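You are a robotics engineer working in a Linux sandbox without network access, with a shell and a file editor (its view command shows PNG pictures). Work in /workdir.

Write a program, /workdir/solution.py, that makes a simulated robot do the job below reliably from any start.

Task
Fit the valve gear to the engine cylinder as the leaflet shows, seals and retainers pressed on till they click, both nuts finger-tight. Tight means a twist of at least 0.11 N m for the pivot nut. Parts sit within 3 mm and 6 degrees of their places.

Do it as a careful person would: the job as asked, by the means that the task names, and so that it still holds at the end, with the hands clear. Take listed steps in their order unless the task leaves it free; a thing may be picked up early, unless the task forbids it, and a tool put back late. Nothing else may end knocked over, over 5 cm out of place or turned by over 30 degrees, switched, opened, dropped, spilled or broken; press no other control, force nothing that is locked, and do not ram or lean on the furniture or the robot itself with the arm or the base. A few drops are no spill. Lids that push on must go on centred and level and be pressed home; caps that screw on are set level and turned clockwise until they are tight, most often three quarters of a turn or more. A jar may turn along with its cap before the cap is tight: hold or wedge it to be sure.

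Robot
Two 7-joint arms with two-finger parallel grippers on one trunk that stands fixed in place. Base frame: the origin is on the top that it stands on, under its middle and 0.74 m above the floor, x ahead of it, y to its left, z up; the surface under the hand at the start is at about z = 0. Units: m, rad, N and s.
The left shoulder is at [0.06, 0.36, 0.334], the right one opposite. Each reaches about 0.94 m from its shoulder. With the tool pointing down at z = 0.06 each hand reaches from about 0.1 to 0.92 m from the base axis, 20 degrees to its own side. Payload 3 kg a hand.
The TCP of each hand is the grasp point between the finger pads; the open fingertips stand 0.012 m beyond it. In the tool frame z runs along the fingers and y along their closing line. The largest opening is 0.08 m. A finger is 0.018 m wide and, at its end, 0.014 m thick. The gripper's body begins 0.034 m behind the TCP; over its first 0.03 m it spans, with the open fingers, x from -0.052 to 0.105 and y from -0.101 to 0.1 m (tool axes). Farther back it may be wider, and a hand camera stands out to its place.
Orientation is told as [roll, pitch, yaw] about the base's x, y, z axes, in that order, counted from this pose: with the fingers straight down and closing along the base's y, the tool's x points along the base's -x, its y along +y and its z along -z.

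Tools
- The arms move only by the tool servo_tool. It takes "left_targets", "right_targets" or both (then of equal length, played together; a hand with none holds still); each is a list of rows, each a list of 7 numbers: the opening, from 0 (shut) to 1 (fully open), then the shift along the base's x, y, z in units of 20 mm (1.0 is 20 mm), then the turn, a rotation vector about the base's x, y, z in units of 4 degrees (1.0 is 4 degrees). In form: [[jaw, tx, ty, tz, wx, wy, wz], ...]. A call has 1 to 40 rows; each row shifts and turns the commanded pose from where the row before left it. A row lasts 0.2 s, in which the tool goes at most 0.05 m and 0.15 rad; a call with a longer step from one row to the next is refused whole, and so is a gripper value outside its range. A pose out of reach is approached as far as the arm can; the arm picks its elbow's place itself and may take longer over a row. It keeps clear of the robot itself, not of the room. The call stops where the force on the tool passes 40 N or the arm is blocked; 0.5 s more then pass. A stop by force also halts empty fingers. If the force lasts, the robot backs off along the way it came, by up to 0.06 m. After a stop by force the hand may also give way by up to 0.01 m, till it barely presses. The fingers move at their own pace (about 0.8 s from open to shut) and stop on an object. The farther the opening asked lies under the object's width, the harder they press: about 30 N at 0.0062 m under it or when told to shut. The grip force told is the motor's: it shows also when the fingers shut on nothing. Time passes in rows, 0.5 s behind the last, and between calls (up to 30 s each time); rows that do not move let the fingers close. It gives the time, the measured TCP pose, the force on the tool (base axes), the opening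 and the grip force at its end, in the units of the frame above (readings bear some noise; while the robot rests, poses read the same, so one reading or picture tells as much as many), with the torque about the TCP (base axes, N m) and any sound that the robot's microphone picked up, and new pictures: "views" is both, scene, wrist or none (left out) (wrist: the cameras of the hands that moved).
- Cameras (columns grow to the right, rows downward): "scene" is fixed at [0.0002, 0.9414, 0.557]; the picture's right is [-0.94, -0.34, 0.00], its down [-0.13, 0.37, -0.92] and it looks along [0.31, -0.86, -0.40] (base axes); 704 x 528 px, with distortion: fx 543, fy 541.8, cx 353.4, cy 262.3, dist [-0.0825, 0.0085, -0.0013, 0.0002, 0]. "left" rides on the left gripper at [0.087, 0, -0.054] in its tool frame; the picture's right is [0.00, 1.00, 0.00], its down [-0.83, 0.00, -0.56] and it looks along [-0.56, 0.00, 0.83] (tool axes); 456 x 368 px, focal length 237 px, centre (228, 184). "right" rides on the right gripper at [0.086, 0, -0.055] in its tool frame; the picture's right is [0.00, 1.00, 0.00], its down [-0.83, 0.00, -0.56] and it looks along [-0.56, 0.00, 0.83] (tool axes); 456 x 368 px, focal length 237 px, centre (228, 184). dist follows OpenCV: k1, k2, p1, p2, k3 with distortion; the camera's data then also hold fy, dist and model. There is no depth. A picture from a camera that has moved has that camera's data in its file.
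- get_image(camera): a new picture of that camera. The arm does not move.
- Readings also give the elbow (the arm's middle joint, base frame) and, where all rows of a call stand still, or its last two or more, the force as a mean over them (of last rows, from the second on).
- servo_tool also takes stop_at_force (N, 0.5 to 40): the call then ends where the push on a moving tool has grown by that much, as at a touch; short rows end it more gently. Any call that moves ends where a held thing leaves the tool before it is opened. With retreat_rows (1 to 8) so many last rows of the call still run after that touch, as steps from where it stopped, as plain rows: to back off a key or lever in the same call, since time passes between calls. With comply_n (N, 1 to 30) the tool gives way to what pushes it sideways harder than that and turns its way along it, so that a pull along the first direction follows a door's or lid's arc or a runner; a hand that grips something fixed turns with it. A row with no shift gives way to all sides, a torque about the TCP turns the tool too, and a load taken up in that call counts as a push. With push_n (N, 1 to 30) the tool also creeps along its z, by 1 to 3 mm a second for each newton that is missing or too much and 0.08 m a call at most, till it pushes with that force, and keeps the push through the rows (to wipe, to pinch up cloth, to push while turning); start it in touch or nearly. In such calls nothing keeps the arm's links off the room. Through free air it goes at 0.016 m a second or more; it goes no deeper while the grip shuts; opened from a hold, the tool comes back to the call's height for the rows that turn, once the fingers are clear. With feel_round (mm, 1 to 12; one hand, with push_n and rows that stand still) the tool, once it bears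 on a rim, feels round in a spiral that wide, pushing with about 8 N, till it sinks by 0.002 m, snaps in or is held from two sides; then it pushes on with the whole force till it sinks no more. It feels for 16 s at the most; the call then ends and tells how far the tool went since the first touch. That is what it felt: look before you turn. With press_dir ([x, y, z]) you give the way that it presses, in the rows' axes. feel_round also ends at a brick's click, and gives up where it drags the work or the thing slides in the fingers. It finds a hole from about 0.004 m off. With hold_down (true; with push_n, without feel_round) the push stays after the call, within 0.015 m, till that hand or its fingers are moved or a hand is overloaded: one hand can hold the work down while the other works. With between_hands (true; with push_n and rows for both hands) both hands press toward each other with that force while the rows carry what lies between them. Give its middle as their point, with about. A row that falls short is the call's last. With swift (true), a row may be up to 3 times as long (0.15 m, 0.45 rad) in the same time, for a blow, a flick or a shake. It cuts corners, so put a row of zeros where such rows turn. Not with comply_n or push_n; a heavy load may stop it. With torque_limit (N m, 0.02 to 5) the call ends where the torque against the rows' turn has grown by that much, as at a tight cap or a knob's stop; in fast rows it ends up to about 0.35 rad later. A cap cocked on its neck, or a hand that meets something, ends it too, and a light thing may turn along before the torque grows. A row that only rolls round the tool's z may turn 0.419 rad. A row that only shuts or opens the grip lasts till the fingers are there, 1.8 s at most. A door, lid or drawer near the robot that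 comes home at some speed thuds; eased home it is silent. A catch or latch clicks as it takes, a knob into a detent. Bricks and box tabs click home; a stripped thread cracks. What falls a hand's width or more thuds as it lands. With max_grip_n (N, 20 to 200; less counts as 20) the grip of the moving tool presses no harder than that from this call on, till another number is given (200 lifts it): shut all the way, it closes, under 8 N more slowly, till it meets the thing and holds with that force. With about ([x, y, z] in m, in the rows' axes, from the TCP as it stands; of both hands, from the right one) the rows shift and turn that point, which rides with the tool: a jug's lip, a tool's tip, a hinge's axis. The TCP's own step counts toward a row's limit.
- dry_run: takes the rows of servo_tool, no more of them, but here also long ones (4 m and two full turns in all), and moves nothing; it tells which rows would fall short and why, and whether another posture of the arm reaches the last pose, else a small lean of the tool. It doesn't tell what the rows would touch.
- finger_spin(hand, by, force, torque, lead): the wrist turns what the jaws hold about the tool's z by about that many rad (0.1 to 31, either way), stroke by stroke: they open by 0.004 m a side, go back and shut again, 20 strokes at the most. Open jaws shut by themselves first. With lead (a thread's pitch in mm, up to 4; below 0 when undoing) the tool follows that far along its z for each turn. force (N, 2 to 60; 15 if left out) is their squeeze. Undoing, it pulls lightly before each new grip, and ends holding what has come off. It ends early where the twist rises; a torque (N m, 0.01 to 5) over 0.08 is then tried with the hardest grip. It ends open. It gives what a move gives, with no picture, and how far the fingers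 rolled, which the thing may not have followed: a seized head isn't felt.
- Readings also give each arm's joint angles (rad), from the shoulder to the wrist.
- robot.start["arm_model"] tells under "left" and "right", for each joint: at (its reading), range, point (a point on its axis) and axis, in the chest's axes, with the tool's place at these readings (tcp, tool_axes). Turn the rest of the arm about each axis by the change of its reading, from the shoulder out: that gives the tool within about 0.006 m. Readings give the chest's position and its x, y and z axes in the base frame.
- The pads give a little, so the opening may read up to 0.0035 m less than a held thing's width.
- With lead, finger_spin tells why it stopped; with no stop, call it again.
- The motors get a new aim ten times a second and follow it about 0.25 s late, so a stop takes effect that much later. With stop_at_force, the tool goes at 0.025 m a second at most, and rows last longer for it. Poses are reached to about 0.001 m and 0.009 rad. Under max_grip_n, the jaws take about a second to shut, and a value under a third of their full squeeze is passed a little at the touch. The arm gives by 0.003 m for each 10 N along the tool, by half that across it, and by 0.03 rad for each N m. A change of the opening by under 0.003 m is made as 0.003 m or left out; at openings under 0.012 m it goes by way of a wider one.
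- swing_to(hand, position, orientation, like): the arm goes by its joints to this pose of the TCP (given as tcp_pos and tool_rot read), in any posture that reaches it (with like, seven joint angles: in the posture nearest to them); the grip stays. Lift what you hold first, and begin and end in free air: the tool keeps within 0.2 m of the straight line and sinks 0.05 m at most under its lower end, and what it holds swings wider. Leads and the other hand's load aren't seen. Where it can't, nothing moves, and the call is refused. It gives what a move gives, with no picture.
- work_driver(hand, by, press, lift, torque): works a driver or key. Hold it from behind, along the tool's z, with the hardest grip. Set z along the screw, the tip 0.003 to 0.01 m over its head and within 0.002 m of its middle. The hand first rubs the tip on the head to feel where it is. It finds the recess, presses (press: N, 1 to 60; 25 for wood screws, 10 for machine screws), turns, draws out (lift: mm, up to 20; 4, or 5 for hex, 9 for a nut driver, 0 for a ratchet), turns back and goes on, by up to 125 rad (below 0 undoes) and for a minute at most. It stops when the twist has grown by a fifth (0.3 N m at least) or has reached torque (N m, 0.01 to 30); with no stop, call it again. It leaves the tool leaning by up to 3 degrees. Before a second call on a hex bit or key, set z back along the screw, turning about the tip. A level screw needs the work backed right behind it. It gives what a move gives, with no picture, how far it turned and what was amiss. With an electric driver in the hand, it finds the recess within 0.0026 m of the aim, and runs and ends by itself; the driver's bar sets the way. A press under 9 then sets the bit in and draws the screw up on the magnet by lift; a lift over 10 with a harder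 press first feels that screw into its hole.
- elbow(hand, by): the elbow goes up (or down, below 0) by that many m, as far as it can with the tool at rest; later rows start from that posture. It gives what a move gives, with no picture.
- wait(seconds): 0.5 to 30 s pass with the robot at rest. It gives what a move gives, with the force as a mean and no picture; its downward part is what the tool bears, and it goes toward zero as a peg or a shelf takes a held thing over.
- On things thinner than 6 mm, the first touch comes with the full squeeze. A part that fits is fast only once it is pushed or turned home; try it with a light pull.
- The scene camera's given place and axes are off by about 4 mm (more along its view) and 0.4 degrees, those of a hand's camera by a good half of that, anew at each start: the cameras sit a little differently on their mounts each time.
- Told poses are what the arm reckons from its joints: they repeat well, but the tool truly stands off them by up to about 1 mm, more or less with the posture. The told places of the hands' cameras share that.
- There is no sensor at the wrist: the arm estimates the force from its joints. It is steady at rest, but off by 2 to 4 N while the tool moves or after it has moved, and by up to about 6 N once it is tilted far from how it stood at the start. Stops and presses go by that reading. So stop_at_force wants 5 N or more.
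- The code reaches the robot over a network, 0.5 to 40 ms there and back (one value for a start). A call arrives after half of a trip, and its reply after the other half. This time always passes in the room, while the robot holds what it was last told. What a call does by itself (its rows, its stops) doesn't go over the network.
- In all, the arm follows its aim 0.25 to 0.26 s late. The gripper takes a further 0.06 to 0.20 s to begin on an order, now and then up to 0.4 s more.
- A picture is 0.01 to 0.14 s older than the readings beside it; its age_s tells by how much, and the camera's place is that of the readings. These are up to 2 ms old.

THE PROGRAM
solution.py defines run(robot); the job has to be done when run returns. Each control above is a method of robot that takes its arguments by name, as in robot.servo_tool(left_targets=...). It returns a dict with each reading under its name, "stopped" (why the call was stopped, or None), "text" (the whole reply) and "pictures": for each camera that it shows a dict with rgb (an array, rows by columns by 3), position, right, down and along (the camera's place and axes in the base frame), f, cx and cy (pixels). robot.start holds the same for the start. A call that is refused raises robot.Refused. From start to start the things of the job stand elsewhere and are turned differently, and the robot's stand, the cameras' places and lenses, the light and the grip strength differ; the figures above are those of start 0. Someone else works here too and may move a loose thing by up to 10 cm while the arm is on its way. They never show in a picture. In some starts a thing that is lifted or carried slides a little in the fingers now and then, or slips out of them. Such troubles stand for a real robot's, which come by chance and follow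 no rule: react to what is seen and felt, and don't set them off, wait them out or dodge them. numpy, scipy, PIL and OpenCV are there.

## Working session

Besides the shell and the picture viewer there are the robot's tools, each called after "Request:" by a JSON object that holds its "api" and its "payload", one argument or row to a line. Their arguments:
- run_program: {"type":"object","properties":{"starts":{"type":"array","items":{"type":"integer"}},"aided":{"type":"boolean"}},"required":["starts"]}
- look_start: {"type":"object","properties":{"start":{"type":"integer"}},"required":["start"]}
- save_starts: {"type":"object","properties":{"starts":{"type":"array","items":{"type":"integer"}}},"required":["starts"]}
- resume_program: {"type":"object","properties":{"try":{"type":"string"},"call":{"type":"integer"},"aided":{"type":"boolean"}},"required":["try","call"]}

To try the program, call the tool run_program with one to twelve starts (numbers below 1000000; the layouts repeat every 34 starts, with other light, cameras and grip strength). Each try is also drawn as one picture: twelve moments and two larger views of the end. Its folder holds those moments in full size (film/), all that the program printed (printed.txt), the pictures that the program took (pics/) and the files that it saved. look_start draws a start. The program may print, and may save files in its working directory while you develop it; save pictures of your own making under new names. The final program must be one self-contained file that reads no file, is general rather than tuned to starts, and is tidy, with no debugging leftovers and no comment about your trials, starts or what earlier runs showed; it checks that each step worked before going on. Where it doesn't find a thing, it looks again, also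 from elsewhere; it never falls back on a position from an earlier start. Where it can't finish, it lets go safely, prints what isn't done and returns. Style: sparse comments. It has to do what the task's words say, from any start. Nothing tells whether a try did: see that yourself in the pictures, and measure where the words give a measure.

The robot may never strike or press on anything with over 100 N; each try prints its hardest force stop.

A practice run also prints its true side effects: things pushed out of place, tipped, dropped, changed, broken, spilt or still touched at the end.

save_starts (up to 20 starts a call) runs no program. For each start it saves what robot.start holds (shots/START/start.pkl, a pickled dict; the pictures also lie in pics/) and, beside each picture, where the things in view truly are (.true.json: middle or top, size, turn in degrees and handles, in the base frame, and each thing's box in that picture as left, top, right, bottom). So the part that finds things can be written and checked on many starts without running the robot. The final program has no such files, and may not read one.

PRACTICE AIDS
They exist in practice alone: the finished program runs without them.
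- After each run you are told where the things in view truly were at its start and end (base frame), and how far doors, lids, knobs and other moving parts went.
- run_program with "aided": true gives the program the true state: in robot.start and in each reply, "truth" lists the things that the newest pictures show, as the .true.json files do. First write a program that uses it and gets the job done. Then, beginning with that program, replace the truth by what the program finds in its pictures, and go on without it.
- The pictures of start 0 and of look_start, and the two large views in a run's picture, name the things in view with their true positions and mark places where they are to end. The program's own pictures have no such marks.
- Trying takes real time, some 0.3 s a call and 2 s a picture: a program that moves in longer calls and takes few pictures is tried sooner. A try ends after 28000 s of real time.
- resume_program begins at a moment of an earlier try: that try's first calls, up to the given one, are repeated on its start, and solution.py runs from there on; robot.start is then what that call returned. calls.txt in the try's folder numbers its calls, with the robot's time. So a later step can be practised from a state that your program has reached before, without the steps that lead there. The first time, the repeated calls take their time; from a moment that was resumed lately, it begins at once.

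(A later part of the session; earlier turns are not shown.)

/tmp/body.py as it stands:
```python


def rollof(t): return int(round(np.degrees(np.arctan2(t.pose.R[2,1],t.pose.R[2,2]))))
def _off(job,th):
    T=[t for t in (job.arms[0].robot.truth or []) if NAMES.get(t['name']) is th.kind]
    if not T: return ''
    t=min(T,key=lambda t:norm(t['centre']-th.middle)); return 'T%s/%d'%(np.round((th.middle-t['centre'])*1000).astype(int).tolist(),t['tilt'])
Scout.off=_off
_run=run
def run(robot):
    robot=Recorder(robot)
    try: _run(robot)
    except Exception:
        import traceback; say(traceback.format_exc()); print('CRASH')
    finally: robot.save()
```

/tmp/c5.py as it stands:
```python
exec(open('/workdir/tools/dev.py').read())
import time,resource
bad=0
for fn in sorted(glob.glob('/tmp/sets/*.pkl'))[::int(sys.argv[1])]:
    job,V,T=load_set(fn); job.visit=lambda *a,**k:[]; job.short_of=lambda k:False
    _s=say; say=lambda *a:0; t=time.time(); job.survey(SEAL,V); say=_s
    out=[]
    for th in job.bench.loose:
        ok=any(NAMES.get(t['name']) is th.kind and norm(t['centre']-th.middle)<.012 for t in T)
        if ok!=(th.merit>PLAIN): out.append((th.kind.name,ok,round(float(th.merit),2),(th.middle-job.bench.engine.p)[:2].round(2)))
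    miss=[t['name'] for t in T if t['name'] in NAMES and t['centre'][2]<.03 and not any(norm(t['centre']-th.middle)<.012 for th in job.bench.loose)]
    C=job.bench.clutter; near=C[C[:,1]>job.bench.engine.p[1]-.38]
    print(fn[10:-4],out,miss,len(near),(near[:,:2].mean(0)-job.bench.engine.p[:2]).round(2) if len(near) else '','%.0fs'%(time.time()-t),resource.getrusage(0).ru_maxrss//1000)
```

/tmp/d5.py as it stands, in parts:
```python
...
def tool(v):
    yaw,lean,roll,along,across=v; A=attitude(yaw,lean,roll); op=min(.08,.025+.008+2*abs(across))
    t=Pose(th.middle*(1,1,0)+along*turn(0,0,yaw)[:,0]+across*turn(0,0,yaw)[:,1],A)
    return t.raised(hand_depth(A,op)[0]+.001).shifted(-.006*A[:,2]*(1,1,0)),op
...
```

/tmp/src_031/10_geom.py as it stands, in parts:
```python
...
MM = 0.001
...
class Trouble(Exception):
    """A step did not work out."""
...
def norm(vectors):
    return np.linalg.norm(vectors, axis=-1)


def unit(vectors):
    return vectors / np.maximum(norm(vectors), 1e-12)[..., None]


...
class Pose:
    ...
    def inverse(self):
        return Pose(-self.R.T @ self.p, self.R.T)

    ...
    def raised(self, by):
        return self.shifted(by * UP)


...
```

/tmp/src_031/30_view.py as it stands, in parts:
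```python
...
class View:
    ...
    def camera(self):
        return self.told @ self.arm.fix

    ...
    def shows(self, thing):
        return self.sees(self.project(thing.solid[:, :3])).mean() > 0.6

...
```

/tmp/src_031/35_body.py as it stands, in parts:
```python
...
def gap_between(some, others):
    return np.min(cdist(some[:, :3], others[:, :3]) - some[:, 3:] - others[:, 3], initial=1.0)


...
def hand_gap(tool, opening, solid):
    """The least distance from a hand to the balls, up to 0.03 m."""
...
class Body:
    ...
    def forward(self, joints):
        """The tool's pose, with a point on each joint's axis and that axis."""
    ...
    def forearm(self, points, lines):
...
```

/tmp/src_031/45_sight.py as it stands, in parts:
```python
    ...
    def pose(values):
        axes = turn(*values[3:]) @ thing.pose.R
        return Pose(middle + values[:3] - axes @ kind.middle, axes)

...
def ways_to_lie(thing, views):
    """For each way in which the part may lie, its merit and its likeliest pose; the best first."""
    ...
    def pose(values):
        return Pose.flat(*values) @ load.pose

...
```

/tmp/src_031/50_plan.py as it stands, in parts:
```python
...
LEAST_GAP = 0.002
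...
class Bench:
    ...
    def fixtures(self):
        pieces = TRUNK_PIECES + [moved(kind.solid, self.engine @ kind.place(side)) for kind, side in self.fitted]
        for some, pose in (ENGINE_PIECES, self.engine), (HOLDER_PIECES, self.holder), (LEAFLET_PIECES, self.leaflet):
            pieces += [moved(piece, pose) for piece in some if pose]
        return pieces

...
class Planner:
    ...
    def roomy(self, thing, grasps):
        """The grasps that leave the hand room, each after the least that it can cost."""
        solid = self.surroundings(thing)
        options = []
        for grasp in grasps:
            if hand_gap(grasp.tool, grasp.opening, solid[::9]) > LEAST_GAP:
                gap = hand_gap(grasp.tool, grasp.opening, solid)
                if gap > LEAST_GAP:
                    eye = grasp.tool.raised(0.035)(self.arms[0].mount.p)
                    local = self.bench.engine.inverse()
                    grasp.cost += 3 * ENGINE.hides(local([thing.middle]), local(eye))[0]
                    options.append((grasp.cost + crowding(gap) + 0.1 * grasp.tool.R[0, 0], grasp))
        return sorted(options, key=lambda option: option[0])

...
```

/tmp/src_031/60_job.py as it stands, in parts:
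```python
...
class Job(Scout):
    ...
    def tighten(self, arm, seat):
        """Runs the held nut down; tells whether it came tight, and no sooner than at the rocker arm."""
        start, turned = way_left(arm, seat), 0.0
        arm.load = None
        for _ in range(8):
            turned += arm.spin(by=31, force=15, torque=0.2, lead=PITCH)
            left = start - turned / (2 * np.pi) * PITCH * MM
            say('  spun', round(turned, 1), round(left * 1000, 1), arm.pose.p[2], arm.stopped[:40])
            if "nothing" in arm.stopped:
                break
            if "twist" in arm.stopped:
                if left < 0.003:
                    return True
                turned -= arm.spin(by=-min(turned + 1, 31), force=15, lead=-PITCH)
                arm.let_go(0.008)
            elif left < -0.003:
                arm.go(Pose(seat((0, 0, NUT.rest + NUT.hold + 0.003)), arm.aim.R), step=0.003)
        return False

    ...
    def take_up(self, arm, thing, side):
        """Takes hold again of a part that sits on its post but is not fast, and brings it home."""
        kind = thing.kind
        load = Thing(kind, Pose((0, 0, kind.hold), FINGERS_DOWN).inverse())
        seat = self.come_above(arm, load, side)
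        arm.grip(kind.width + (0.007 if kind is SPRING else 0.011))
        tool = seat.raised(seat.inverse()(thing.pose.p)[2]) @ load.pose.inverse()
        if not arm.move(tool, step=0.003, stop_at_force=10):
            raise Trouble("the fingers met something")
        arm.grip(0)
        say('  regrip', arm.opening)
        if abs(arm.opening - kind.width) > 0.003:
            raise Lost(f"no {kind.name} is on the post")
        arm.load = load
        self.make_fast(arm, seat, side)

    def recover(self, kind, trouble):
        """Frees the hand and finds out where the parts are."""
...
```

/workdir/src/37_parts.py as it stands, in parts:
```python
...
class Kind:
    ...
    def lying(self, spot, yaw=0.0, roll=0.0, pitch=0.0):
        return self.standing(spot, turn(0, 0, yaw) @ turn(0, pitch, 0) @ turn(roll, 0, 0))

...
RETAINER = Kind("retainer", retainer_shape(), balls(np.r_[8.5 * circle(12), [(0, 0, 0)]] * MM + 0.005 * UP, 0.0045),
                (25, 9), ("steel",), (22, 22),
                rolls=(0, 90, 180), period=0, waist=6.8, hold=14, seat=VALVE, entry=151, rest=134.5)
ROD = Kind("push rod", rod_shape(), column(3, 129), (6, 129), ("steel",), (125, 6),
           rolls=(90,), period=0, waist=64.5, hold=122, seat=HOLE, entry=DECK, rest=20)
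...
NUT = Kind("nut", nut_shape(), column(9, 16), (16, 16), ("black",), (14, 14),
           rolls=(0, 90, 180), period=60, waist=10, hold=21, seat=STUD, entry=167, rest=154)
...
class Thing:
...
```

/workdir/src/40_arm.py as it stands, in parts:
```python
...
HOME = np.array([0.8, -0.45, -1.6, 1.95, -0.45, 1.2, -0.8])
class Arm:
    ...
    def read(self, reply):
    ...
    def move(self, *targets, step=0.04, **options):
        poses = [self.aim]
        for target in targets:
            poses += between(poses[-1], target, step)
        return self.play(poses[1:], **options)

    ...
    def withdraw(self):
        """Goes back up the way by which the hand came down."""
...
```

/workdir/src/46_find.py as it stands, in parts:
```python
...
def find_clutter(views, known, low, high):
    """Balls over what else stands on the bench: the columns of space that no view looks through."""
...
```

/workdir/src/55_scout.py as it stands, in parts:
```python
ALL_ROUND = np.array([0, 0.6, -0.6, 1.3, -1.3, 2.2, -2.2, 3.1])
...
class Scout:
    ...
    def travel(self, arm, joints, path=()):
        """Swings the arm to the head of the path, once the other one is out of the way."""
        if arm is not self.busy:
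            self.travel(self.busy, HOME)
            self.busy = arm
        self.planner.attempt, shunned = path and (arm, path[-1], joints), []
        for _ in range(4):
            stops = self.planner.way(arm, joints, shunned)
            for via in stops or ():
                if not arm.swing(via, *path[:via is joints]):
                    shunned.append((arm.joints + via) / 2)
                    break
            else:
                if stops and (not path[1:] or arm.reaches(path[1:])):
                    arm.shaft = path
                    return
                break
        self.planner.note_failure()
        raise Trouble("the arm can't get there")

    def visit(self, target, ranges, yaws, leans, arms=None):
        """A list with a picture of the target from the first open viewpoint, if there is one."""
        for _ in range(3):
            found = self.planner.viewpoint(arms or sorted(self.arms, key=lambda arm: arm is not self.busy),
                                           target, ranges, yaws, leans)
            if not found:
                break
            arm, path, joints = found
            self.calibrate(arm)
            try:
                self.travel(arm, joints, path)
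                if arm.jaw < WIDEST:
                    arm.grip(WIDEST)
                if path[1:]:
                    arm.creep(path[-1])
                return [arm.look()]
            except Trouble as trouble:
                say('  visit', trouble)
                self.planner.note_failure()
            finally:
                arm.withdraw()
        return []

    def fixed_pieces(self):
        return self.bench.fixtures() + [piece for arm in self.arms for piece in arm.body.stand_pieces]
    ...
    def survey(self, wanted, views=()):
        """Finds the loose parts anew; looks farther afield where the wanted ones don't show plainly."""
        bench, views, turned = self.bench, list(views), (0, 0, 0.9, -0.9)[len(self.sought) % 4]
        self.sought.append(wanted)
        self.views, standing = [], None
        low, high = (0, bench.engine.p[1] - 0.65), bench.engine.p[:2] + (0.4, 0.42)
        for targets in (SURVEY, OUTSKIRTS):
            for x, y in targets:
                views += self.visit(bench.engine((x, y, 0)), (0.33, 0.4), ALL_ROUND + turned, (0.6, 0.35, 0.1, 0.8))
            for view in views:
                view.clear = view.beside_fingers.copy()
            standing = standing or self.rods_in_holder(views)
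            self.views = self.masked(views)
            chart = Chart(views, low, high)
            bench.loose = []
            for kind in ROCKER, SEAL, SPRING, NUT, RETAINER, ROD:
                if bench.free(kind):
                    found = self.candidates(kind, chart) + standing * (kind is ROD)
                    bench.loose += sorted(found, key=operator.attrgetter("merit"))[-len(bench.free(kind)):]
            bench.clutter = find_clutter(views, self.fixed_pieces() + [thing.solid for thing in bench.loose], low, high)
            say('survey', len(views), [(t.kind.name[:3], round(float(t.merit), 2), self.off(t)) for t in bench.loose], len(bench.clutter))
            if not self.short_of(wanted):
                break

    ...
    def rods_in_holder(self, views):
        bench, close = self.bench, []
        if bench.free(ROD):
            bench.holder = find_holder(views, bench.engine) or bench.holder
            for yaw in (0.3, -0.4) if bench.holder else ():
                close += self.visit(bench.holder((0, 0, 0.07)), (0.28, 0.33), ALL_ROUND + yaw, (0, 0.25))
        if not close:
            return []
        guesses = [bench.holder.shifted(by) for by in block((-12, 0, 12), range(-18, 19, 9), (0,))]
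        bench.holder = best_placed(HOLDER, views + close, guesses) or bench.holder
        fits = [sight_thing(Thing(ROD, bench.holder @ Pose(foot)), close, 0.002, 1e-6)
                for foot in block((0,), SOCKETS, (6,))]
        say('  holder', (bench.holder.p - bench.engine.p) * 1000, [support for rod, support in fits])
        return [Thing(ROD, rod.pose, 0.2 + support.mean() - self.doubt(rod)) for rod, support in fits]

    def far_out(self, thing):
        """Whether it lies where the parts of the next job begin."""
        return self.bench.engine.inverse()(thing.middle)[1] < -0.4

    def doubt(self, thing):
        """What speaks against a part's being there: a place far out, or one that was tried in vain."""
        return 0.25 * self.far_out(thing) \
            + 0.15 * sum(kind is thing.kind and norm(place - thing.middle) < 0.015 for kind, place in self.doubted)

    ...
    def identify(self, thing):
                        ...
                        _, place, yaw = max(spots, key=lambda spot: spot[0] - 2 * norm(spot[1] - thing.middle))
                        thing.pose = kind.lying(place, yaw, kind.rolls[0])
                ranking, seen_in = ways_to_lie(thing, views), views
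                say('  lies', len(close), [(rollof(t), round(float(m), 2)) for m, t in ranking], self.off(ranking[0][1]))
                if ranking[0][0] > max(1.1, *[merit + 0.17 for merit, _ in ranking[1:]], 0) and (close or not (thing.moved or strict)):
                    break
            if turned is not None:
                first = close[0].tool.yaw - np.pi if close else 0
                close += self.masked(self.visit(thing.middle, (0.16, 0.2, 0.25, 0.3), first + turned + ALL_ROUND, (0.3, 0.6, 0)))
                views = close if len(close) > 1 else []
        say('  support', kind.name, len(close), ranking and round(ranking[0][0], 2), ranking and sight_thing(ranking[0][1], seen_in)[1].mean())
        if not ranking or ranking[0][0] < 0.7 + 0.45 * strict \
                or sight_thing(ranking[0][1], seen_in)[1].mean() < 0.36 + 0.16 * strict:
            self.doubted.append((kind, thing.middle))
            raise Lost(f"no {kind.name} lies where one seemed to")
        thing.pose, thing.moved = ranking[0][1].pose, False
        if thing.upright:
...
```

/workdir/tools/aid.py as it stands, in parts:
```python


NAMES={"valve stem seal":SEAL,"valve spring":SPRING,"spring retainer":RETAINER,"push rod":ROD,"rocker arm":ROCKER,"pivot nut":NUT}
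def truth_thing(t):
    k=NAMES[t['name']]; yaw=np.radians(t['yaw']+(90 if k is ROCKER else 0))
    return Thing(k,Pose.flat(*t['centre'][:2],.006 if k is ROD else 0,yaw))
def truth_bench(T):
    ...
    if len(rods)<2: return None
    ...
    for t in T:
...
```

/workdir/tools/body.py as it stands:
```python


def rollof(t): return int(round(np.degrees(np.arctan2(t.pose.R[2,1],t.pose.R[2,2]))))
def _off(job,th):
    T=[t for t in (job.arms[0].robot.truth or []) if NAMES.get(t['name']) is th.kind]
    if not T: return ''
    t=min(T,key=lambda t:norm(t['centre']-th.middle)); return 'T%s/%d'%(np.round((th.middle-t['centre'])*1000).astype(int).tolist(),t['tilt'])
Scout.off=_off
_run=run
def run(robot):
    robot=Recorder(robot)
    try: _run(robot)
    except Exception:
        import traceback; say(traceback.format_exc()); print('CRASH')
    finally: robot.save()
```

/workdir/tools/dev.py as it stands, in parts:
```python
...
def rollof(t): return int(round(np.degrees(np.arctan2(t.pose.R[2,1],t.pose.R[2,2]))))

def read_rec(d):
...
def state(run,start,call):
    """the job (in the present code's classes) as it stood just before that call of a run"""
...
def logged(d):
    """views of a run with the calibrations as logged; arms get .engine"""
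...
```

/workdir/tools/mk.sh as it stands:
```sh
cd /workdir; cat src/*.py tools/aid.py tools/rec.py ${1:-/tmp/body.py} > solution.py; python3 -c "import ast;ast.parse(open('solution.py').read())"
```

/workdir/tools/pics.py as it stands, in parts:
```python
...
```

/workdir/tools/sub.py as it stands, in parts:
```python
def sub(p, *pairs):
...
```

```bash
cd /workdir; sed -n '485,545p' runs/032_start34/log.txt | cut -c1-170; sed -n 120,128p runs/032_start39/log.txt | cut -c1-220
```

```text
   !! 1643 servo_tool ['heard: thud']
DROPPED nut [0.38 0.28 0.13]
TROUBLE dropped on purpose [0.38 0.28 0.13] 
survey 6 [('spr', 0.56, 'T[-1, 1, 5]/90'), ('nut', 0.74, 'T[2, -1, -1]/180')] 448
  lies 0 [(0, 1.26), (180, 1.14), (90, 1.1)] T[1, 0, -1]/180
  lies 2 [(0, 1.36), (180, 1.19), (90, 1.02)] T[1, 0, 0]/180
  support nut 2 1.36 0.641222657709368
nut 21 right True [ 43.87 195.41   7.13] 0 lean 0.00
  see [-0.85  0.03 -0.07] [0.66] 0.74 T[0, 0, 0]/180
  see [ 0.07 -0.03 -0.03] [0.61 0.54] 0.72 T[0, 0, 0]/180
  see [ 0.01 -0.02 -0.1 ] [0.65 0.54 0.34] 0.55 T[0, 0, -1]/180
  grip 0.015 0.0158 [-0.08 -0.47  0.19]
  load [(([0.33, 0.12, 0.03]), (0.4)), (([ 0.58,  0.12, -0.06]), (0.28))]
  engine [ 0.07 -0.4   0.31] [0.81 0.82]
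  load [(([0.16, 0.03, 0.02]), (0.39)), (([0.06, 0.06, 0.16]), (0.22))]
  held T[-1, 0, 0]/179
  in -1.0 stopped in row 8 (right hand): 
  in 0.3 stopped in row 7 (right hand): 
  in -8.2  
  spun 16.4 1.5 0.1787 
  spun 35.3 -2.3 0.1787 
  spun 51.0 -5.4 0.1787 
  spun 69.8 -9.1 0.1748 
  spun 88.7 -12.9 0.1757 
  spun 104.4 -16.0 0.1771 
  spun 123.0 -19.7 0.1764 
  spun 141.9 -23.5 0.177 
TROUBLE the nut is not home [0.34 0.1  0.2 ] 
  on post 3 nut 21 1.07 [ 0.31  0.19 -1.22] 25.6 T[1, 0, -2]/180
  engine [-0.39  0.    0.09] [0.45 0.43]
  regrip 0.0173
  spun 17.0 -4.8 0.1735 
  spun 32.4 -7.8 0.1736 
  spun 42.0 -9.7 0.1773 
  spun 57.4 -12.8 0.1773 
  spun 73.1 -15.9 0.1772 
  spun 85.0 -18.3 0.1778 
  spun 100.3 -21.3 0.1769 
  spun 116.0 -24.5 0.1765 
TROUBLE the nut is not home [0.34 0.1  0.2 ] 
  on post 3 nut 21 1.03 [-0.54 -0.2  -1.48] -17.8 T[0, 0, -2]/177
  engine [-0.09 -0.2   0.29] [0.69 0.7 ]
  regrip 0.0153
  spun 19.5 -5.7 0.1713 
  spun 38.4 -9.4 0.1755 
  spun 53.9 -12.5 0.1773 
  spun 72.8 -16.3 0.1767 
  spun 91.6 -20.0 0.1754 
  spun 107.3 -23.1 0.176 
  spun 123.0 -26.3 0.176 
  spun 141.9 -30.0 0.176 
TROUBLE the nut is not home [0.34 0.1  0.2 ] 
  on post 3 nut 21 1.13 [-0.13 -0.27 -0.86] 25.4 T[0, 0, -2]/178
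  engine [-0.08 -0.49  0.12] [0.73 0.46]
  regrip 0.0173
  spun 19.5 -5.3 0.1722 
  spun 38.4 -9.1 0.1767 
  spun 57.1 -12.8 0.1762 
  spun 75.9 -16.5 0.177 
  spun 94.8 -20.3 0.1768 
  spun 113.6 -24.0 0.1761 
  see [-0.83 -1.17 -0.15] [0.59] 0.68 T[0, -2, 0]/180
  see [-0.81  0.11 -0.39] [0.51 0.49] 0.72 T[-1, -2, -1]/180
  grip 0.0134 0.0144 [ 0.09  0.13 -0.41]
  load [(([ 0.83, -0.14,  0.1 ]), (0.32)), (([ 0.14, -0.07,  1.11]), (0.4))]
   !! 420 servo_tool ['the right wrist leant on something, up to 46 N', 'stopped in row 6 (right hand): the arm was blocked (hand on something outside); the commanded pose is now the measured one']
  staged [ 218.45 -118.52    7.07] 90 T[-12, -9, 1]/0
  lies 0 [(90, 0.14), (0, 0.06), (180, 0.05)] T[-12, -8, 1]/0
  lies 2 [(0, 1.53), (90, 0.77), (180, 0.71)] T[-1, -1, -1]/0
  support seal 2 1.53 0.8460053968657296
```

```bash
cd /workdir; cat > /tmp/t6.py <<'E'
import glob,re,collections
for kind in ('nut','retainer','seal'):
  rows=[]
  for f in sorted(glob.glob('runs/02[4-9]*/log.txt')+glob.glob('runs/03*/log.txt')):
    L=open(f).read().split('\n')
    for i,l in enumerate(L):
        if l.startswith('  support '+kind) and L[i-1].startswith('  lies'):
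            m=re.match(r'  lies (\d) (\[.*\]) T\[(.*)\]/(\d+)',L[i-1])
            if m and max(abs(int(x)) for x in m.group(3).split(','))<6:
                r=eval(m.group(2)); t=int(m.group(4)); ok=abs(abs(r[0][0])-t)<30
                rows.append((t//45*45 if t%45<25 else (t//45+1)*45,ok,round(r[0][1]-r[1][1],2),m.group(1),f[5:16],i))
  for t in (0,90,180):
    print(kind,t,sorted((r[2] if r[1] else -r[2]) for r in rows if r[0]==t))
  print([r for r in rows if not r[1] or (r[0]==180 and kind=='nut')])
E
python3 /tmp/t6.py; python3 tools/pics.py 32 34 3 1660-1690
```

```text
nut 0 [0.2, 0.21, 0.22, 0.25, 0.25, 0.26, 0.29, 0.29, 0.29, 0.29, 0.29, 0.29, 0.29, 0.34, 0.34, 0.37, 0.38, 0.38, 0.38, 0.39]
nut 90 [0.03, 0.07, 0.15, 0.17, 0.18, 0.18, 0.2, 0.2, 0.21, 0.25]
nut 180 [-0.17]
[(180, False, 0.17, '2', '032_start34', 490)]
retainer 0 [0.23, 0.27, 0.27, 0.28, 0.29, 0.29, 0.31, 0.31, 0.31, 0.32, 0.33, 0.33, 0.34, 0.34, 0.35, 0.35, 0.36, 0.36, 0.36, 0.36, 0.36, 0.36, 0.37, 0.37, 0.38, 0.38, 0.39, 0.43, 0.44, 0.44, 0.45, 0.45, 0.46, 0.47]
retainer 90 []
retainer 180 [0.12, 0.14, 0.15]
[]
seal 0 [0.33, 0.38, 0.4, 0.41, 0.43, 0.44, 0.49, 0.5, 0.51, 0.52, 0.53, 0.55, 0.55, 0.58, 0.59, 0.59, 0.62, 0.64, 0.7, 0.7, 0.71, 0.72, 0.73, 0.74, 0.74, 0.75, 0.76, 0.77, 0.78, 0.79, 0.79, 0.8]
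seal 90 [0.18, 0.2, 0.2, 0.22, 0.23, 0.27, 0.3, 0.57, 0.68]
seal 180 [0.22, 0.29, 0.29, 0.37, 0.42, 0.43, 0.52]
[]
```

View /workdir/v/a.png

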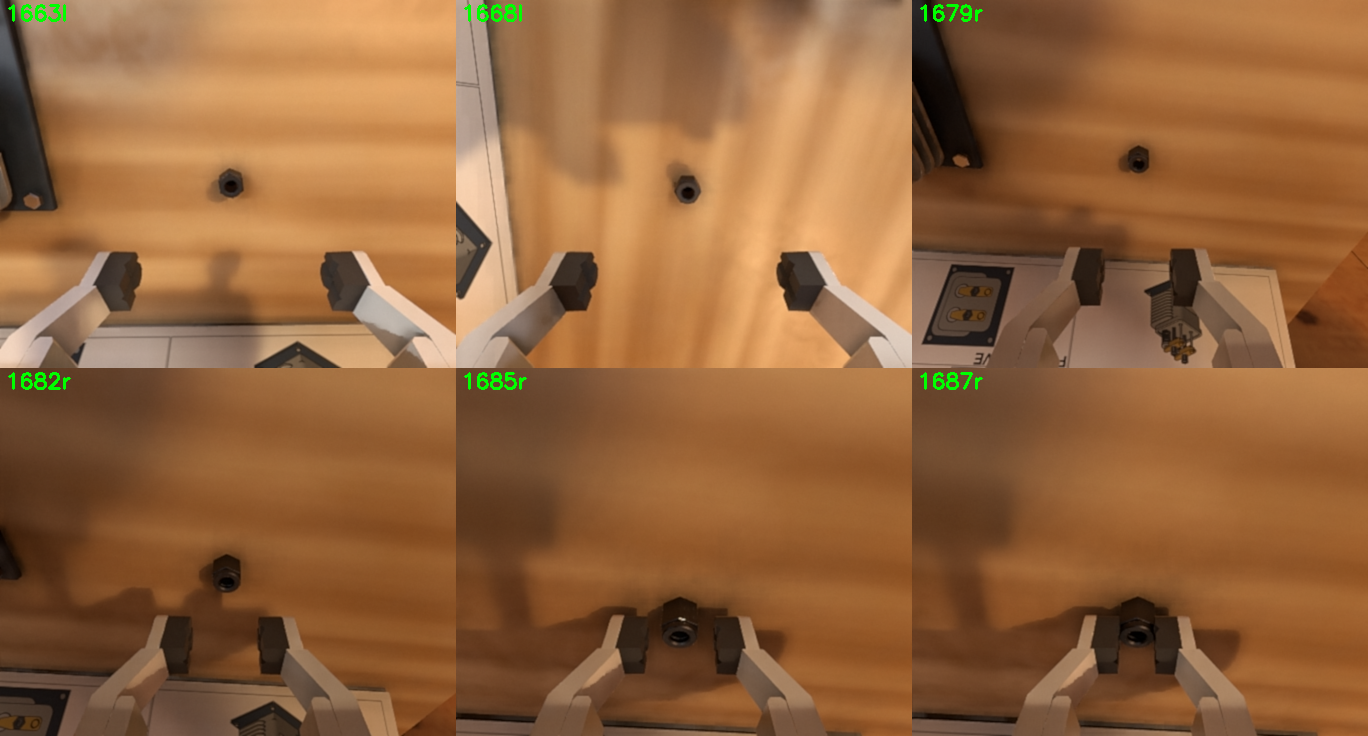

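```bash
cd /workdir; cat > /tmp/t7.py <<'E'
exec(open('/workdir/tools/dev.py').read())
def job(d):
    arms,V,log,E=logged(d); out=[]
    for v in V:
        if v.opening<.02: continue
        for t in v.truth or []:
            k=NAMES.get(t['name'])
            c=np.array(t['centre'])
            if k in (NUT,RETAINER) and c[2]<.011 and norm(v.camera.p-c)<.175 and (k is NUT or t['tilt']>20):
                th=Thing(k,k.lying(c*(1,1,0)))
                if not v.shows(th): continue
                ray=unit(v.camera.p-c); ang=np.degrees(np.arccos(ray[2]))
                r={abs(rollof(x))//60:m for m,x in ways_to_lie(th,[v])[::-1]}
                tr=min(t['tilt']//60,2); r={min(a,2):b for a,b in r.items()}
                out.append((k.name,tr,int(ang),round(norm(v.camera.p-c),2),round(float(r.get(tr,0)-max(b for a,b in r.items() if a!=tr)),2)))
    return out
import multiprocessing as mp
with mp.Pool(2) as p: R=sum(p.map(job,sorted(glob.glob('runs/032_*')+glob.glob('runs/031_*')[:2]+glob.glob('runs/030_*')[:3])),[])
pickle.dump(R,open('/tmp/R.pkl','wb'))
for key in sorted({r[:2] for r in R}):
    for lo,hi in ((0,25),(25,36),(36,50),(50,90)):
        print(key,lo,np.sort([r[4] for r in R if r[:2]==key and lo<=r[2]<hi]))
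E
time OMP_NUM_THREADS=1 python3 /tmp/t7.py
```

```text
('nut', 0) 0 [0.05 0.1  0.15 0.15 0.15 0.16 0.16 0.18 0.19 0.21 0.22 0.23 0.23 0.23 0.23 0.23 0.24 0.24 0.25 0.25 0.25 0.25 0.26 0.26 0.26 0.26 0.26 0.27 0.27 0.28 0.28 0.29 0.29
 0.29 0.29 0.29 0.3  0.3  0.31 0.31 0.32 0.32 0.33 0.33 0.33 0.33 0.33 0.33 0.34 0.34 0.34 0.35 0.35 0.36 0.37 0.37 0.37 0.39 0.4  0.4  0.42]
('nut', 0) 25 [-0.04  0.14  0.14  0.25  0.25  0.27  0.27  0.32  0.32  0.34  0.35  0.38  0.42  0.42  0.42  0.43]
('nut', 0) 36 [0.23 0.24 0.24 0.25 0.25 0.25 0.26 0.26 0.26 0.27 0.27 0.27 0.28 0.28 0.29 0.29 0.29 0.29 0.29 0.29 0.3  0.3  0.31 0.31 0.32 0.32 0.32 0.32 0.32 0.32 0.33 0.33 0.34
 0.34 0.34 0.34 0.34 0.34 0.35 0.35 0.35 0.36 0.37 0.37 0.4 ]
('nut', 0) 50 [-0.1  -0.08 -0.06  0.12  0.13  0.13  0.15  0.16  0.18  0.2   0.21  0.23  0.25  0.26  0.26  0.26  0.26  0.27  0.28  0.29  0.29  0.3   0.31  0.31  0.32  0.32  0.32  0.32
  0.32  0.33  0.35  0.35  0.35  0.35  0.36  0.36  0.37  0.38  0.41  0.42]
('nut', 1) 0 [0.05 0.06 0.07 0.08 0.08 0.1  0.1  0.11 0.11 0.13 0.13 0.14 0.14 0.15 0.15 0.15 0.15 0.15 0.18 0.2  0.2  0.21 0.21 0.21 0.23 0.23 0.24]
('nut', 1) 25 [0.21 0.3  0.3  0.36]
('nut', 1) 36 [0.34 0.36 0.44 0.47 0.47 0.48]
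('nut', 1) 50 [0.01 0.1  0.33 0.36 0.36 0.4  0.44]
('nut', 2) 0 [-0.08 -0.07]
('nut', 2) 25 []
('nut', 2) 36 [0.09]
('nut', 2) 50 [0.06]
('retainer', 2) 0 [-0.03 -0.01  0.1   0.14  0.43  0.52]
('retainer', 2) 25 []
('retainer', 2) 36 []
('retainer', 2) 50 []
real	0m51.206s
user	1m18.987s
sys	0m5.468s
```

```bash
cd /workdir; cat src/35_body.py; cat > /tmp/t8.py <<'E'
exec(open('/workdir/tools/dev.py').read())
st,log=read_rec('/workdir/runs/032_start39')
for i in range(412,424):
    n,k,o=log[i]
    if 'right_tcp_pos' in o: print(i,n,np.array(o['right_tcp_pos'])*1000,o['right_tool_rot'],o['right_joint angles'],o['right_force'],o['right_grip_width'],o.get('stopped'))
print(log[420][2]['text'][:600])
E
python3 /tmp/t8.py
```

```text
def balls(points, radius):
    points = np.reshape(points, (-1, 3))
    return np.c_[points, np.broadcast_to(radius, len(points))]


def chain(start, end, radius, pitch):
    return balls(np.linspace(start, end, int(norm(np.subtract(end, start)) / pitch) + 2), radius)


def crate(low, high, pitch=8):
    """Balls over the sides and the top of a box that is given in mm."""
    low, high = np.array(low) * MM, np.array(high) * MM
    ticks = [np.linspace(a, b, int((b - a) / MM / pitch) + 2) for a, b in zip(low, high)]
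    points = np.stack(np.meshgrid(*ticks), -1).reshape(-1, 3)
    return balls(points[np.any(points == high, 1) | np.any(points[:, :2] == low[:2], 1)], MM)


def moved(solid, pose):
    return np.c_[pose(solid[:, :3]), solid[:, 3]]


def gap_between(some, others):
    return np.min(cdist(some[:, :3], others[:, :3]) - some[:, 3:] - others[:, 3], initial=1.0)


# Rounded boxes in the tool's frame (mm): the core's low corner, its high corner and the rounding.
FINGER_BOXES = np.array([(-8, 1, -6, 8, 13, 11, 1), (-8, 9, -14, 8, 19, -6, 2),
                         (-9, 12, -24, 9, 25, -16, 2), (-9, 6, -40, 9, 25, -27, 2)]) * MM
HAND_BOXES = np.array([(-14, -98, -107, 14, 98, -38, 5), (-17, -92, -107, 17, 92, -75, 5),
                       (-20, -50, -107, 20, 50, -66, 6), (-51, -17, -80, 0, 17, -46, 1),
                       (94, 0, -66, 94, 0, -66, 18.5), (55, 0, -82, 78, 0, -76, 7),
                       (25, 0, -93, 55, 0, -86, 7), (0, 0, -260, 0, 0, -125, 44),
                       (-16, -82, -146, 16, 82, -130, 12)]) * MM


@functools.lru_cache(64)
def hand_boxes(opening):
    finger = FINGER_BOXES + np.array([0, 1, 0, 0, 1, 0, 0]) * opening / 2
    boxes = np.r_[finger, finger * (1, -1, 1, 1, -1, 1, 1), HAND_BOXES]
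    return (boxes[:, :3] + boxes[:, 3:6]) / 2, np.abs(boxes[:, 3:6] - boxes[:, :3]) / 2, boxes[:, 6]


def hand_gap(tool, opening, solid):
    """The least distance from a hand to the balls, up to 0.03 m."""
    local = (solid[:, :3] - tool.p) @ tool.R
    near = np.all(np.abs(local - (0.03, 0, -0.145)) < (0.115, 0.135, 0.19) + solid[:, 3:], 1)
    middles, halves, rounding = hand_boxes(opening)
    beyond = np.maximum(np.abs(local[near, None] - middles) - halves, 0)
    gaps = np.sqrt(np.einsum("ijk,ijk->ij", beyond, beyond)) - rounding - solid[near, 3:]
    return gaps.min(initial=0.03)


def hand_depth(axes, opening):
    """How far the fingers, and how far the rest of the hand, reach down below the TCP."""
    middles, halves, rounding = hand_boxes(opening)
    depths = halves @ np.abs(axes[2]) - middles @ axes[2] + rounding
    return depths[:8].max(), depths[8:].max()


ELBOW_UP = 0, -0.2, 0, 2.2, 0, 1.2, 0
ELBOW_ASIDE = 0.5, 0.4, -0.6, 2.0, -0.3, 1.0, 0
ELBOW_OUT = 1.1, -1.1, -1.45, 2.85, -1.3, 1.1, 0


class Body:
    """The kinematics of one arm."""

    def __init__(self, start, name, tool):
        model = start["arm_model"][name]
        chest = Pose(start["chest position"], np.transpose(start["chest axes"]))
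        self.at, self.tool = np.array(model["at"]), tool
        self.low, self.high = np.transpose(model["range"])
        self.points, self.axes = chest(model["point"]), np.array(model["axis"]) @ chest.R.T
        self.crosses = np.array([np.cross(np.eye(3), axis) for axis in unit(self.axes)])
        self.shoulder = self.points[1]
        foot = self.shoulder * (1, 1, 0)
        self.stand_pieces = [chain(foot + 0.1 * UP, foot + 0.26 * UP, 0.06, 0.015),
                             np.vstack([chain(foot + (0, y, z), foot + (-0.08, y, z), radius, 0.02)
                                        for y, z, radius in ((0.035, 0, 0.065), (-0.035, 0, 0.065), (0, 0, 0.076),
                                                             (0, 0.025, 0.072), (0, 0.05, 0.068), (0, 0.075, 0.064))])]
        # The robot keeps its hands out of a drum round the foot.
        self.stand = np.r_[self.stand_pieces[0], chain(foot, foot + 0.09 * UP, 0.105, 0.015),
                           balls(foot + 0.085 * circle(40) + 0.131 * UP, 0.02)]

    def forward(self, joints):
        """The tool's pose, with a point on each joint's axis and that axis."""
        angles = (joints - self.at)[:, None, None]
        turns = np.eye(3) + np.sin(angles) * self.crosses \
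            + (1 - np.cos(angles)) * (self.crosses @ self.crosses)
        shift, axes, points, lines = np.zeros(3), np.eye(3), [], []
        for point, line, rotation in zip(self.points, self.axes, turns):
            points.append(shift + axes @ point)
            lines.append(axes @ line)
            axes = axes @ rotation
            shift = points[-1] - axes @ point
        return Pose(shift, axes) @ self.tool, np.array(points), np.array(lines)

    def slack(self, joints):
        return np.minimum(joints - self.low, self.high - joints)

    def solve(self, goal, joints, ease=0.0, rounds=12):
        """Joint angles for the pose, or None; ease draws them away from their ends."""
        for count in range(rounds):
            tool, points, lines = self.forward(joints)
            error = np.r_[goal.p - tool.p, 0.3 * turn_of(goal.R @ tool.R.T)]
            easing = ease if count < rounds - 8 else 0.0
            if not easing and norm(error) < 0.001:
                return joints
            slopes = np.c_[np.cross(lines, tool.p - points), 0.3 * lines].T
            inverse = slopes.T @ np.linalg.inv(slopes @ slopes.T + 2e-4 * np.eye(6))
            wish = easing * ((0.3 / (joints - self.low + 0.1)) ** 2
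                             - (0.3 / (self.high - joints + 0.1)) ** 2
                             - joints * (0, 0, 0.1, 0, 0.1, 0, 0))
            change = inverse @ error
            if easing:
                idle = np.linalg.svd(slopes)[2][6]
                change += idle * np.clip(idle @ wish, -0.15, 0.15)
            change *= min(1, 0.5 / max(np.abs(change).max(), 1e-9))
            joints = np.clip(joints + change, self.low + 0.02, self.high - 0.02)
        return None

    def postures(self, goal):
        """Postures for the pose: with the elbow up, then with it swung out more and more."""
        offset = goal.p - self.shoulder
        for seed, way, ease in ((ELBOW_UP, 1, 0.7), (ELBOW_ASIDE, 1, 0), (ELBOW_ASIDE, -1, 0),
                                (ELBOW_OUT, 1, 0.7), (ELBOW_OUT, -1, 0.7)):
            joints = np.multiply(seed, way ** np.arange(1, 8))
            joints[0] += np.arctan2(offset[1], offset[0]) * np.sign(self.axes[0, 2])
            tool, _, lines = self.forward(joints)
            middle = (self.low[6] + self.high[6]) / 2
            joints[6] = middle + wrap((goal.yaw - tool.yaw) * np.sign(lines[6, 2]) - middle)
            joints = self.solve(goal, np.clip(joints, self.low, self.high), ease, 20)
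            if joints is not None:
                yield joints

    def routes(self, poses, solid):
        """Postures at the first pose from which the arm gets through them all, with their strain."""
        for joints in self.postures(poses[-1]):
            slack = 0.3
            for pose in poses[::-1]:
                joints = self.solve(pose, joints)
                if joints is None or self.links_gap(joints, solid) < 0.005:
                    break
                slack = min(slack, self.slack(joints).min())
            else:
                if slack > 0.04:
                    yield joints, (0.3 - slack) / 0.3 + 0.2 * abs(joints[2])

    def stages(self, start, end):
        """The way between two postures, cut into swings that keep the tool near a straight line."""
        first, *middle, last = [self.forward(joints)[0].p for joints in np.linspace(start, end, 5)]
        bulges = middle - np.linspace(first, last, 5)[1:-1]
        if norm(bulges).max() < 0.14 and bulges[:, 2].min() > -0.035:
            return [end]
        return self.stages(start, (start + end) / 2) + self.stages((start + end) / 2, end)

    def forearm(self, points, lines):
        wrist, side = points[4], lines[5] * np.sign(self.axes[0, 2])
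        back = lines[4] * np.sign(lines[4] @ (points[3] - wrist))
        return np.r_[chain(wrist - 0.005 * side, wrist + 0.075 * side, 0.053, 0.025),
                     chain(wrist + 0.075 * side, wrist + 0.06 * side + 0.2 * back, 0.04, 0.03),
                     chain(wrist, wrist + 0.2 * back, 0.045, 0.03),
                     chain(wrist + 0.2 * back, wrist + 0.31 * back, 0.06, 0.03),
                     chain(points[3] - 0.06 * lines[3], points[3] + 0.06 * lines[3], 0.062, 0.03)]

    def upper_arm(self, points, lines):
        return np.r_[chain(points[1] - 0.07 * lines[1], points[1] + 0.07 * lines[1], 0.06, 0.025),
                     chain(points[1], points[2], 0.062, 0.03)]

    def solid(self, joints):
        tool, points, lines = self.forward(joints)
        hand = np.r_[chain((0, -0.075, -0.075), (0, 0.075, -0.075), 0.06, 0.035),
                     balls([(0.09, 0, -0.07), (0, -0.04, -0.01), (0, 0.04, -0.01)], 0.035),
                     chain((0, 0, -0.15), (0, 0, -0.26), 0.055, 0.04)]
        links = np.r_[self.upper_arm(points, lines), self.forearm(points, lines), moved(hand, tool)]
        return np.r_[self.stand, links + (0, 0, 0, 0.008)]

    def links_gap(self, joints, solid):
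        """The least distance from the forearm to the balls, or from the hand to the shoulder."""
        tool, points, lines = self.forward(joints)
        links = self.forearm(points, lines)
        lowest = np.min(links[:, 2] - links[:, 3])
        return min(lowest - 0.015, gap_between(links, solid[solid[:, 2] + solid[:, 3] > lowest - 0.03]),
                   hand_gap(tool, WIDEST, self.upper_arm(points, lines)) - 0.015)
413 servo_tool [430.  328.   14.9] [0.0, -0.55, -0.229] [1.429, 1.244, -0.435, 1.059, -0.187, 0.845, 1.639] [-0.8, -0.2, 0.9] 0.0134 None
415 servo_tool [430.2 327.8 224.5] [-0.002, -0.55, -0.229] [1.475, 0.881, -0.461, 1.171, -0.22, 1.063, 1.513] [-1.5, 0.2, -1.1] 0.0134 None
416 swing_to [416.8 218.9 223.2] [-0.234, -0.119, 0.108] [1.306, 0.6, -0.29, 1.504, -0.075, 1.18, 0.991] [1.2, 0.8, -0.1] 0.0134 None
417 swing_to [ 228.7 -116.7  225. ] [0.007, 0.902, 0.194] [0.796, -0.084, -0.099, 2.515, 0.387, 1.546, 0.325] [2.4, -0.6, 0.1] 0.0134 None
419 servo_tool [ 228.6 -116.7   30.4] [0.005, 0.902, 0.194] [0.78, 0.445, -0.037, 2.475, 0.497, 1.103, 0.112] [1.1, -1.7, 2.2] 0.0134 None
420 servo_tool [ 224.1 -111.7   32.4] [0.012, 0.883, 0.202] [0.787, 0.428, -0.024, 2.489, 0.506, 1.082, 0.119] [1.6, -1.9, 0.7] 0.0134 stopped in row 6 (right hand): the arm was blocked (hand on something outside); the commanded pose is now the measured one
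421 servo_tool [ 224.5 -111.8   32.2] [0.012, 0.887, 0.202] [0.787, 0.431, -0.026, 2.487, 0.506, 1.084, 0.119] [1.2, -2.0, 0.6] 0.0255 None
422 servo_tool [ 224.  -112.2  225.2] [0.012, 0.883, 0.203] [0.752, -0.101, -0.035, 2.527, 0.398, 1.527, 0.33] [2.7, -1.3, 0.7] 0.0255 None
423 swing_to [ 238.2 -119.1  224.8] [0.0, 0.298, 0.001] [-0.122, -0.81, 0.955, 2.779, 0.813, 1.344, 0.192] [0.3, 0.1, 1.4] 0.0255 None
t: 776.8
left_tcp_pos: [0.3898, 0.8236, 0.3486]
left_tool_rot: [-0.012, -0.033, -0.161]
left_force: [0.4, -0.2, 0.5]
left_wrist_torque: [-0.02, 0.17, -0.3]
left_grip_width: 0.0801
left_gripper_force: 0.1
left_joint angles: [0.803, -0.447, -1.604, 1.946, -0.445, 1.204, -0.801]
left_elbow: [0.0231, 0.5169, 0.618]
right_tcp_pos: [0.2241, -0.1117, 0.0324]
right_tool_rot: [0.012, 0.883, 0.202]
right_force: [1.6, -1.9, 0.7]
right_wrist_torque: [0.38, 0.04, -0.32]
right_grip_width: 0.0134
right_gripper_force: 42.1
right_joint angles: [0.787, 0.428, -0.024, 2.489, 0.506, 1.082, 0.119]
right_elbow: [0.
```

```bash
cd /workdir; cat > /tmp/t8.py <<'E'
exec(open('/workdir/tools/dev.py').read())
job=state(32,39,420); a=job.arms[1]; log=job.log
print([(t.kind.name,(t.middle*1000).round()) for t in job.bench.loose])
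a.read(log[420][2]); tool,pts,lines=a.body.forward(a.joints)
print(tool.p,pts*1000)
for nm,S in [(t.kind.name,t.solid) for t in job.bench.loose if t.kind is ROD]+[('fix%d'%i,p) for i,p in enumerate(job.bench.fixtures())]:
    g=hand_gap(a.pose,.025,S),gap_between(a.body.forearm(pts,lines),S)
    if min(g)<.029: print(nm,np.array(g)*1000,a.pose.inverse()(S[-1,:3])*1000)
print(a.pose.inverse()(pts)*1000)
E
OMP_NUM_THREADS=1 python3 /tmp/t8.py; ls runs/032_start39/film | head -20
```

```text
MEM 458 CPU 97
[('rocker arm', array([ 315., -274.,    7.])), ('rocker arm', array([474., 167.,   7.])), ('spring', array([303., 275.,  16.])), ('spring', array([306., -52.,  16.])), ('nut', array([220., -14.,   7.])), ('nut', array([173., -55.,   7.])), ('retainer', array([369., -49.,   5.])), ('retainer', array([369., 331.,   5.])), ('push rod', array([ 716., -272.,    3.])), ('push rod', array([ 420., -144.,   70.]))]
[ 0.22 -0.11  0.03] [[  59.9  -359.9   334.  ]
 [  59.9  -359.9   334.  ]
 [ 152.53 -267.    621.48]
 [ 206.92 -215.25  587.32]
 [ 329.08 -102.85  231.35]
 [ 329.08 -102.85  231.35]
 [ 299.99  -96.96   96.01]]
fix5 [24.72 89.53] [ -72.97  205.69 -208.23]
fix6 [21.91 98.55] [ -90.28  211.45 -208.74]
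[[ 366.76 -209.85  -31.22]
 [ 366.76 -209.85  -31.22]
 [ 519.44 -134.22 -297.35]
 [ 452.63  -94.11 -324.38]
 [  87.3    -9.91 -207.27]
 [  87.3    -9.91 -207.27]
 [   0.07    0.42 -100.11]]
00_0s.png
01_57s.png
02_121s.png
03_264s.png
04_407s.png
05_640s.png
06_879s.png
07_1090s.png
08_1344s.png
09_1844s.png
10_2270s.png
11_2865s.png
```

```bash
cd /workdir; cat > /tmp/e2.py <<'E'
exec(open('tools/sub.py').read())
sub('src/50_plan.py',
('''                gap = hand_gap(grasp.tool, grasp.opening, solid)
                if gap > LEAST_GAP:
''','''                gap = min(hand_gap(grasp.tool, opening, solid)
                          for opening in np.arange(grasp.opening, min(grasp.width, grasp.opening - MM), -0.02))
                if gap > LEAST_GAP:
'''))
sub('src/55_scout.py',
('''        if arm is not self.busy:
            self.travel(self.busy, HOME)
''','''        arm.withdraw()
        if arm is not self.busy:
            self.travel(self.busy, HOME)
'''),
("Thing(ROD, rod.pose, 0.2 + support.mean() - self.doubt(rod))","Thing(ROD, rod.pose, 2 * support.mean() - self.doubt(rod))"),
('''        """Whether it lies where the parts of the next job begin."""
        return self.bench.engine.inverse()(thing.middle)[1] < -0.4
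''','''        """Whether it lies by the wall, or where the parts of the next job begin."""
        x, y, _ = self.bench.engine.inverse()(thing.middle)
        return bool(x > 0.34 or y < -0.4)
'''),
("(0.16, 0.2, 0.25, 0.3), first + turned + ALL_ROUND, (0.3, 0.6, 0))","(0.16, 0.2, 0.25, 0.3), first + turned + ALL_ROUND, (-0.1, 0.1, 0.4))"),
('''            bench.clutter = find_clutter(''','''            for thing in bench.loose:
                thing.moved = thing.kind is wanted and len(self.sought) > 1
            bench.clutter = find_clutter('''))
sub('src/60_job.py',
('''            elif left < -0.003:
''','''            elif left < -0.008:
                break
            elif left < -0.003:
'''),
('''        arm.load = load
        self.make_fast''','''        arm.load = load
        if kind is NUT and arm.move(tool.raised(0.02), step=0.002, stop_at_force=10):
            raise Trouble("the nut has not caught the thread")
        self.make_fast'''))
E
python3 /tmp/e2.py; grep -h "^SLIP\|a part slipped" runs/02[4-9]*/log.txt runs/03*/log.txt | head -0; for f in runs/02[4-9]*/log.txt runs/03*/log.txt; do grep -h "a part slipped" $f | sed "s/.*fingers//; s/\].*/]/; s#^#${f:5:12} #"; done | awk '{printf "%s; ", $0}' | sed 's/_start/_/g; s/  */ /g'
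```

```text
024_41/ [0.31 0.03 0.11]; 024_41/ [ 0.48 -0.18 0.23]; 024_41/ [ 0.31 -0.2 0.12]; 025_68/ [0.39 0.34 0.08]; 025_70/ [0.37 0.26 0.2 ]; 025_71/ [ 0.42 -0.14 0.21]; 025_77/ [ 0.42 -0.14 0.21]; 025_77/ [ 0.29 -0.23 0.11]; 025_77/ [ 0.29 -0.24 0.1 ]; 025_78/ [ 0.42 -0.14 0.2 ]; 027_119 [ 0.29 -0.12 0.19]; 027_123 [0.31 0.15 0.16]; 027_124 [ 0.42 -0.1 0.19]; 027_124 [ 0.42 -0.04 0.23]; 027_124 [ 0.41 -0.03 0.23]; 027_125 [0.31 0.15 0.23]; 027_127 [0.41 0.42 0.28]; 027_127 [0.4 0.6 0.18]; 027_127 [0.38 0.58 0.09]; 030_63/ [ 0.23 -0.05 0.07]; 030_63/ [0.42 0.07 0.22]; 030_63/ [ 0.27 -0.07 0.19]; 030_65/ [ 0.34 -0.05 0.18]; 031_39/ [0.38 0.31 0.22]; 032_34/ [ 0.33 -0.03 0.23]; 032_36/ [ 0.28 -0.03 0.24]; 032_36/ [ 0.32 -0.16 0.03]; 032_36/ [ 0.34 -0.18 0.14]; 032_39/ [0.33 0.36 0.22]; 032_39/ [0.4 0.29 0.16]; 032_39/ [ 0.28 -0.13 0.15]; 032_39/ [ 0.37 -0.05 0.14]; 032_39/ [ 0.31 -0.14 0.16]; 032_40/ [0.38 0.3 0.11]; 032_40/ [ 0.3 -0.12 0.15]; 032_40/ [ 0.33 -0.18 0.1 ]; 
```

```bash
cd /workdir; cp tools/body.py /tmp/body.py; sh tools/mk.sh; OMP_NUM_THREADS=1 python3 /tmp/c5.py 6 | cut -c1-150
```

```text
024_35_4 [] [] 0  10s 292
025_71_304 [] [] 72 [0.37 0.4 ] 6s 292
025_76_4 [] [] 305 [ 0.37 -0.06] 10s 294
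025_78_401 [] [] 13 [ 0.39 -0.09] 10s 298
025_81_3 [] [] 60 [0.37 0.38] 7s 298
```

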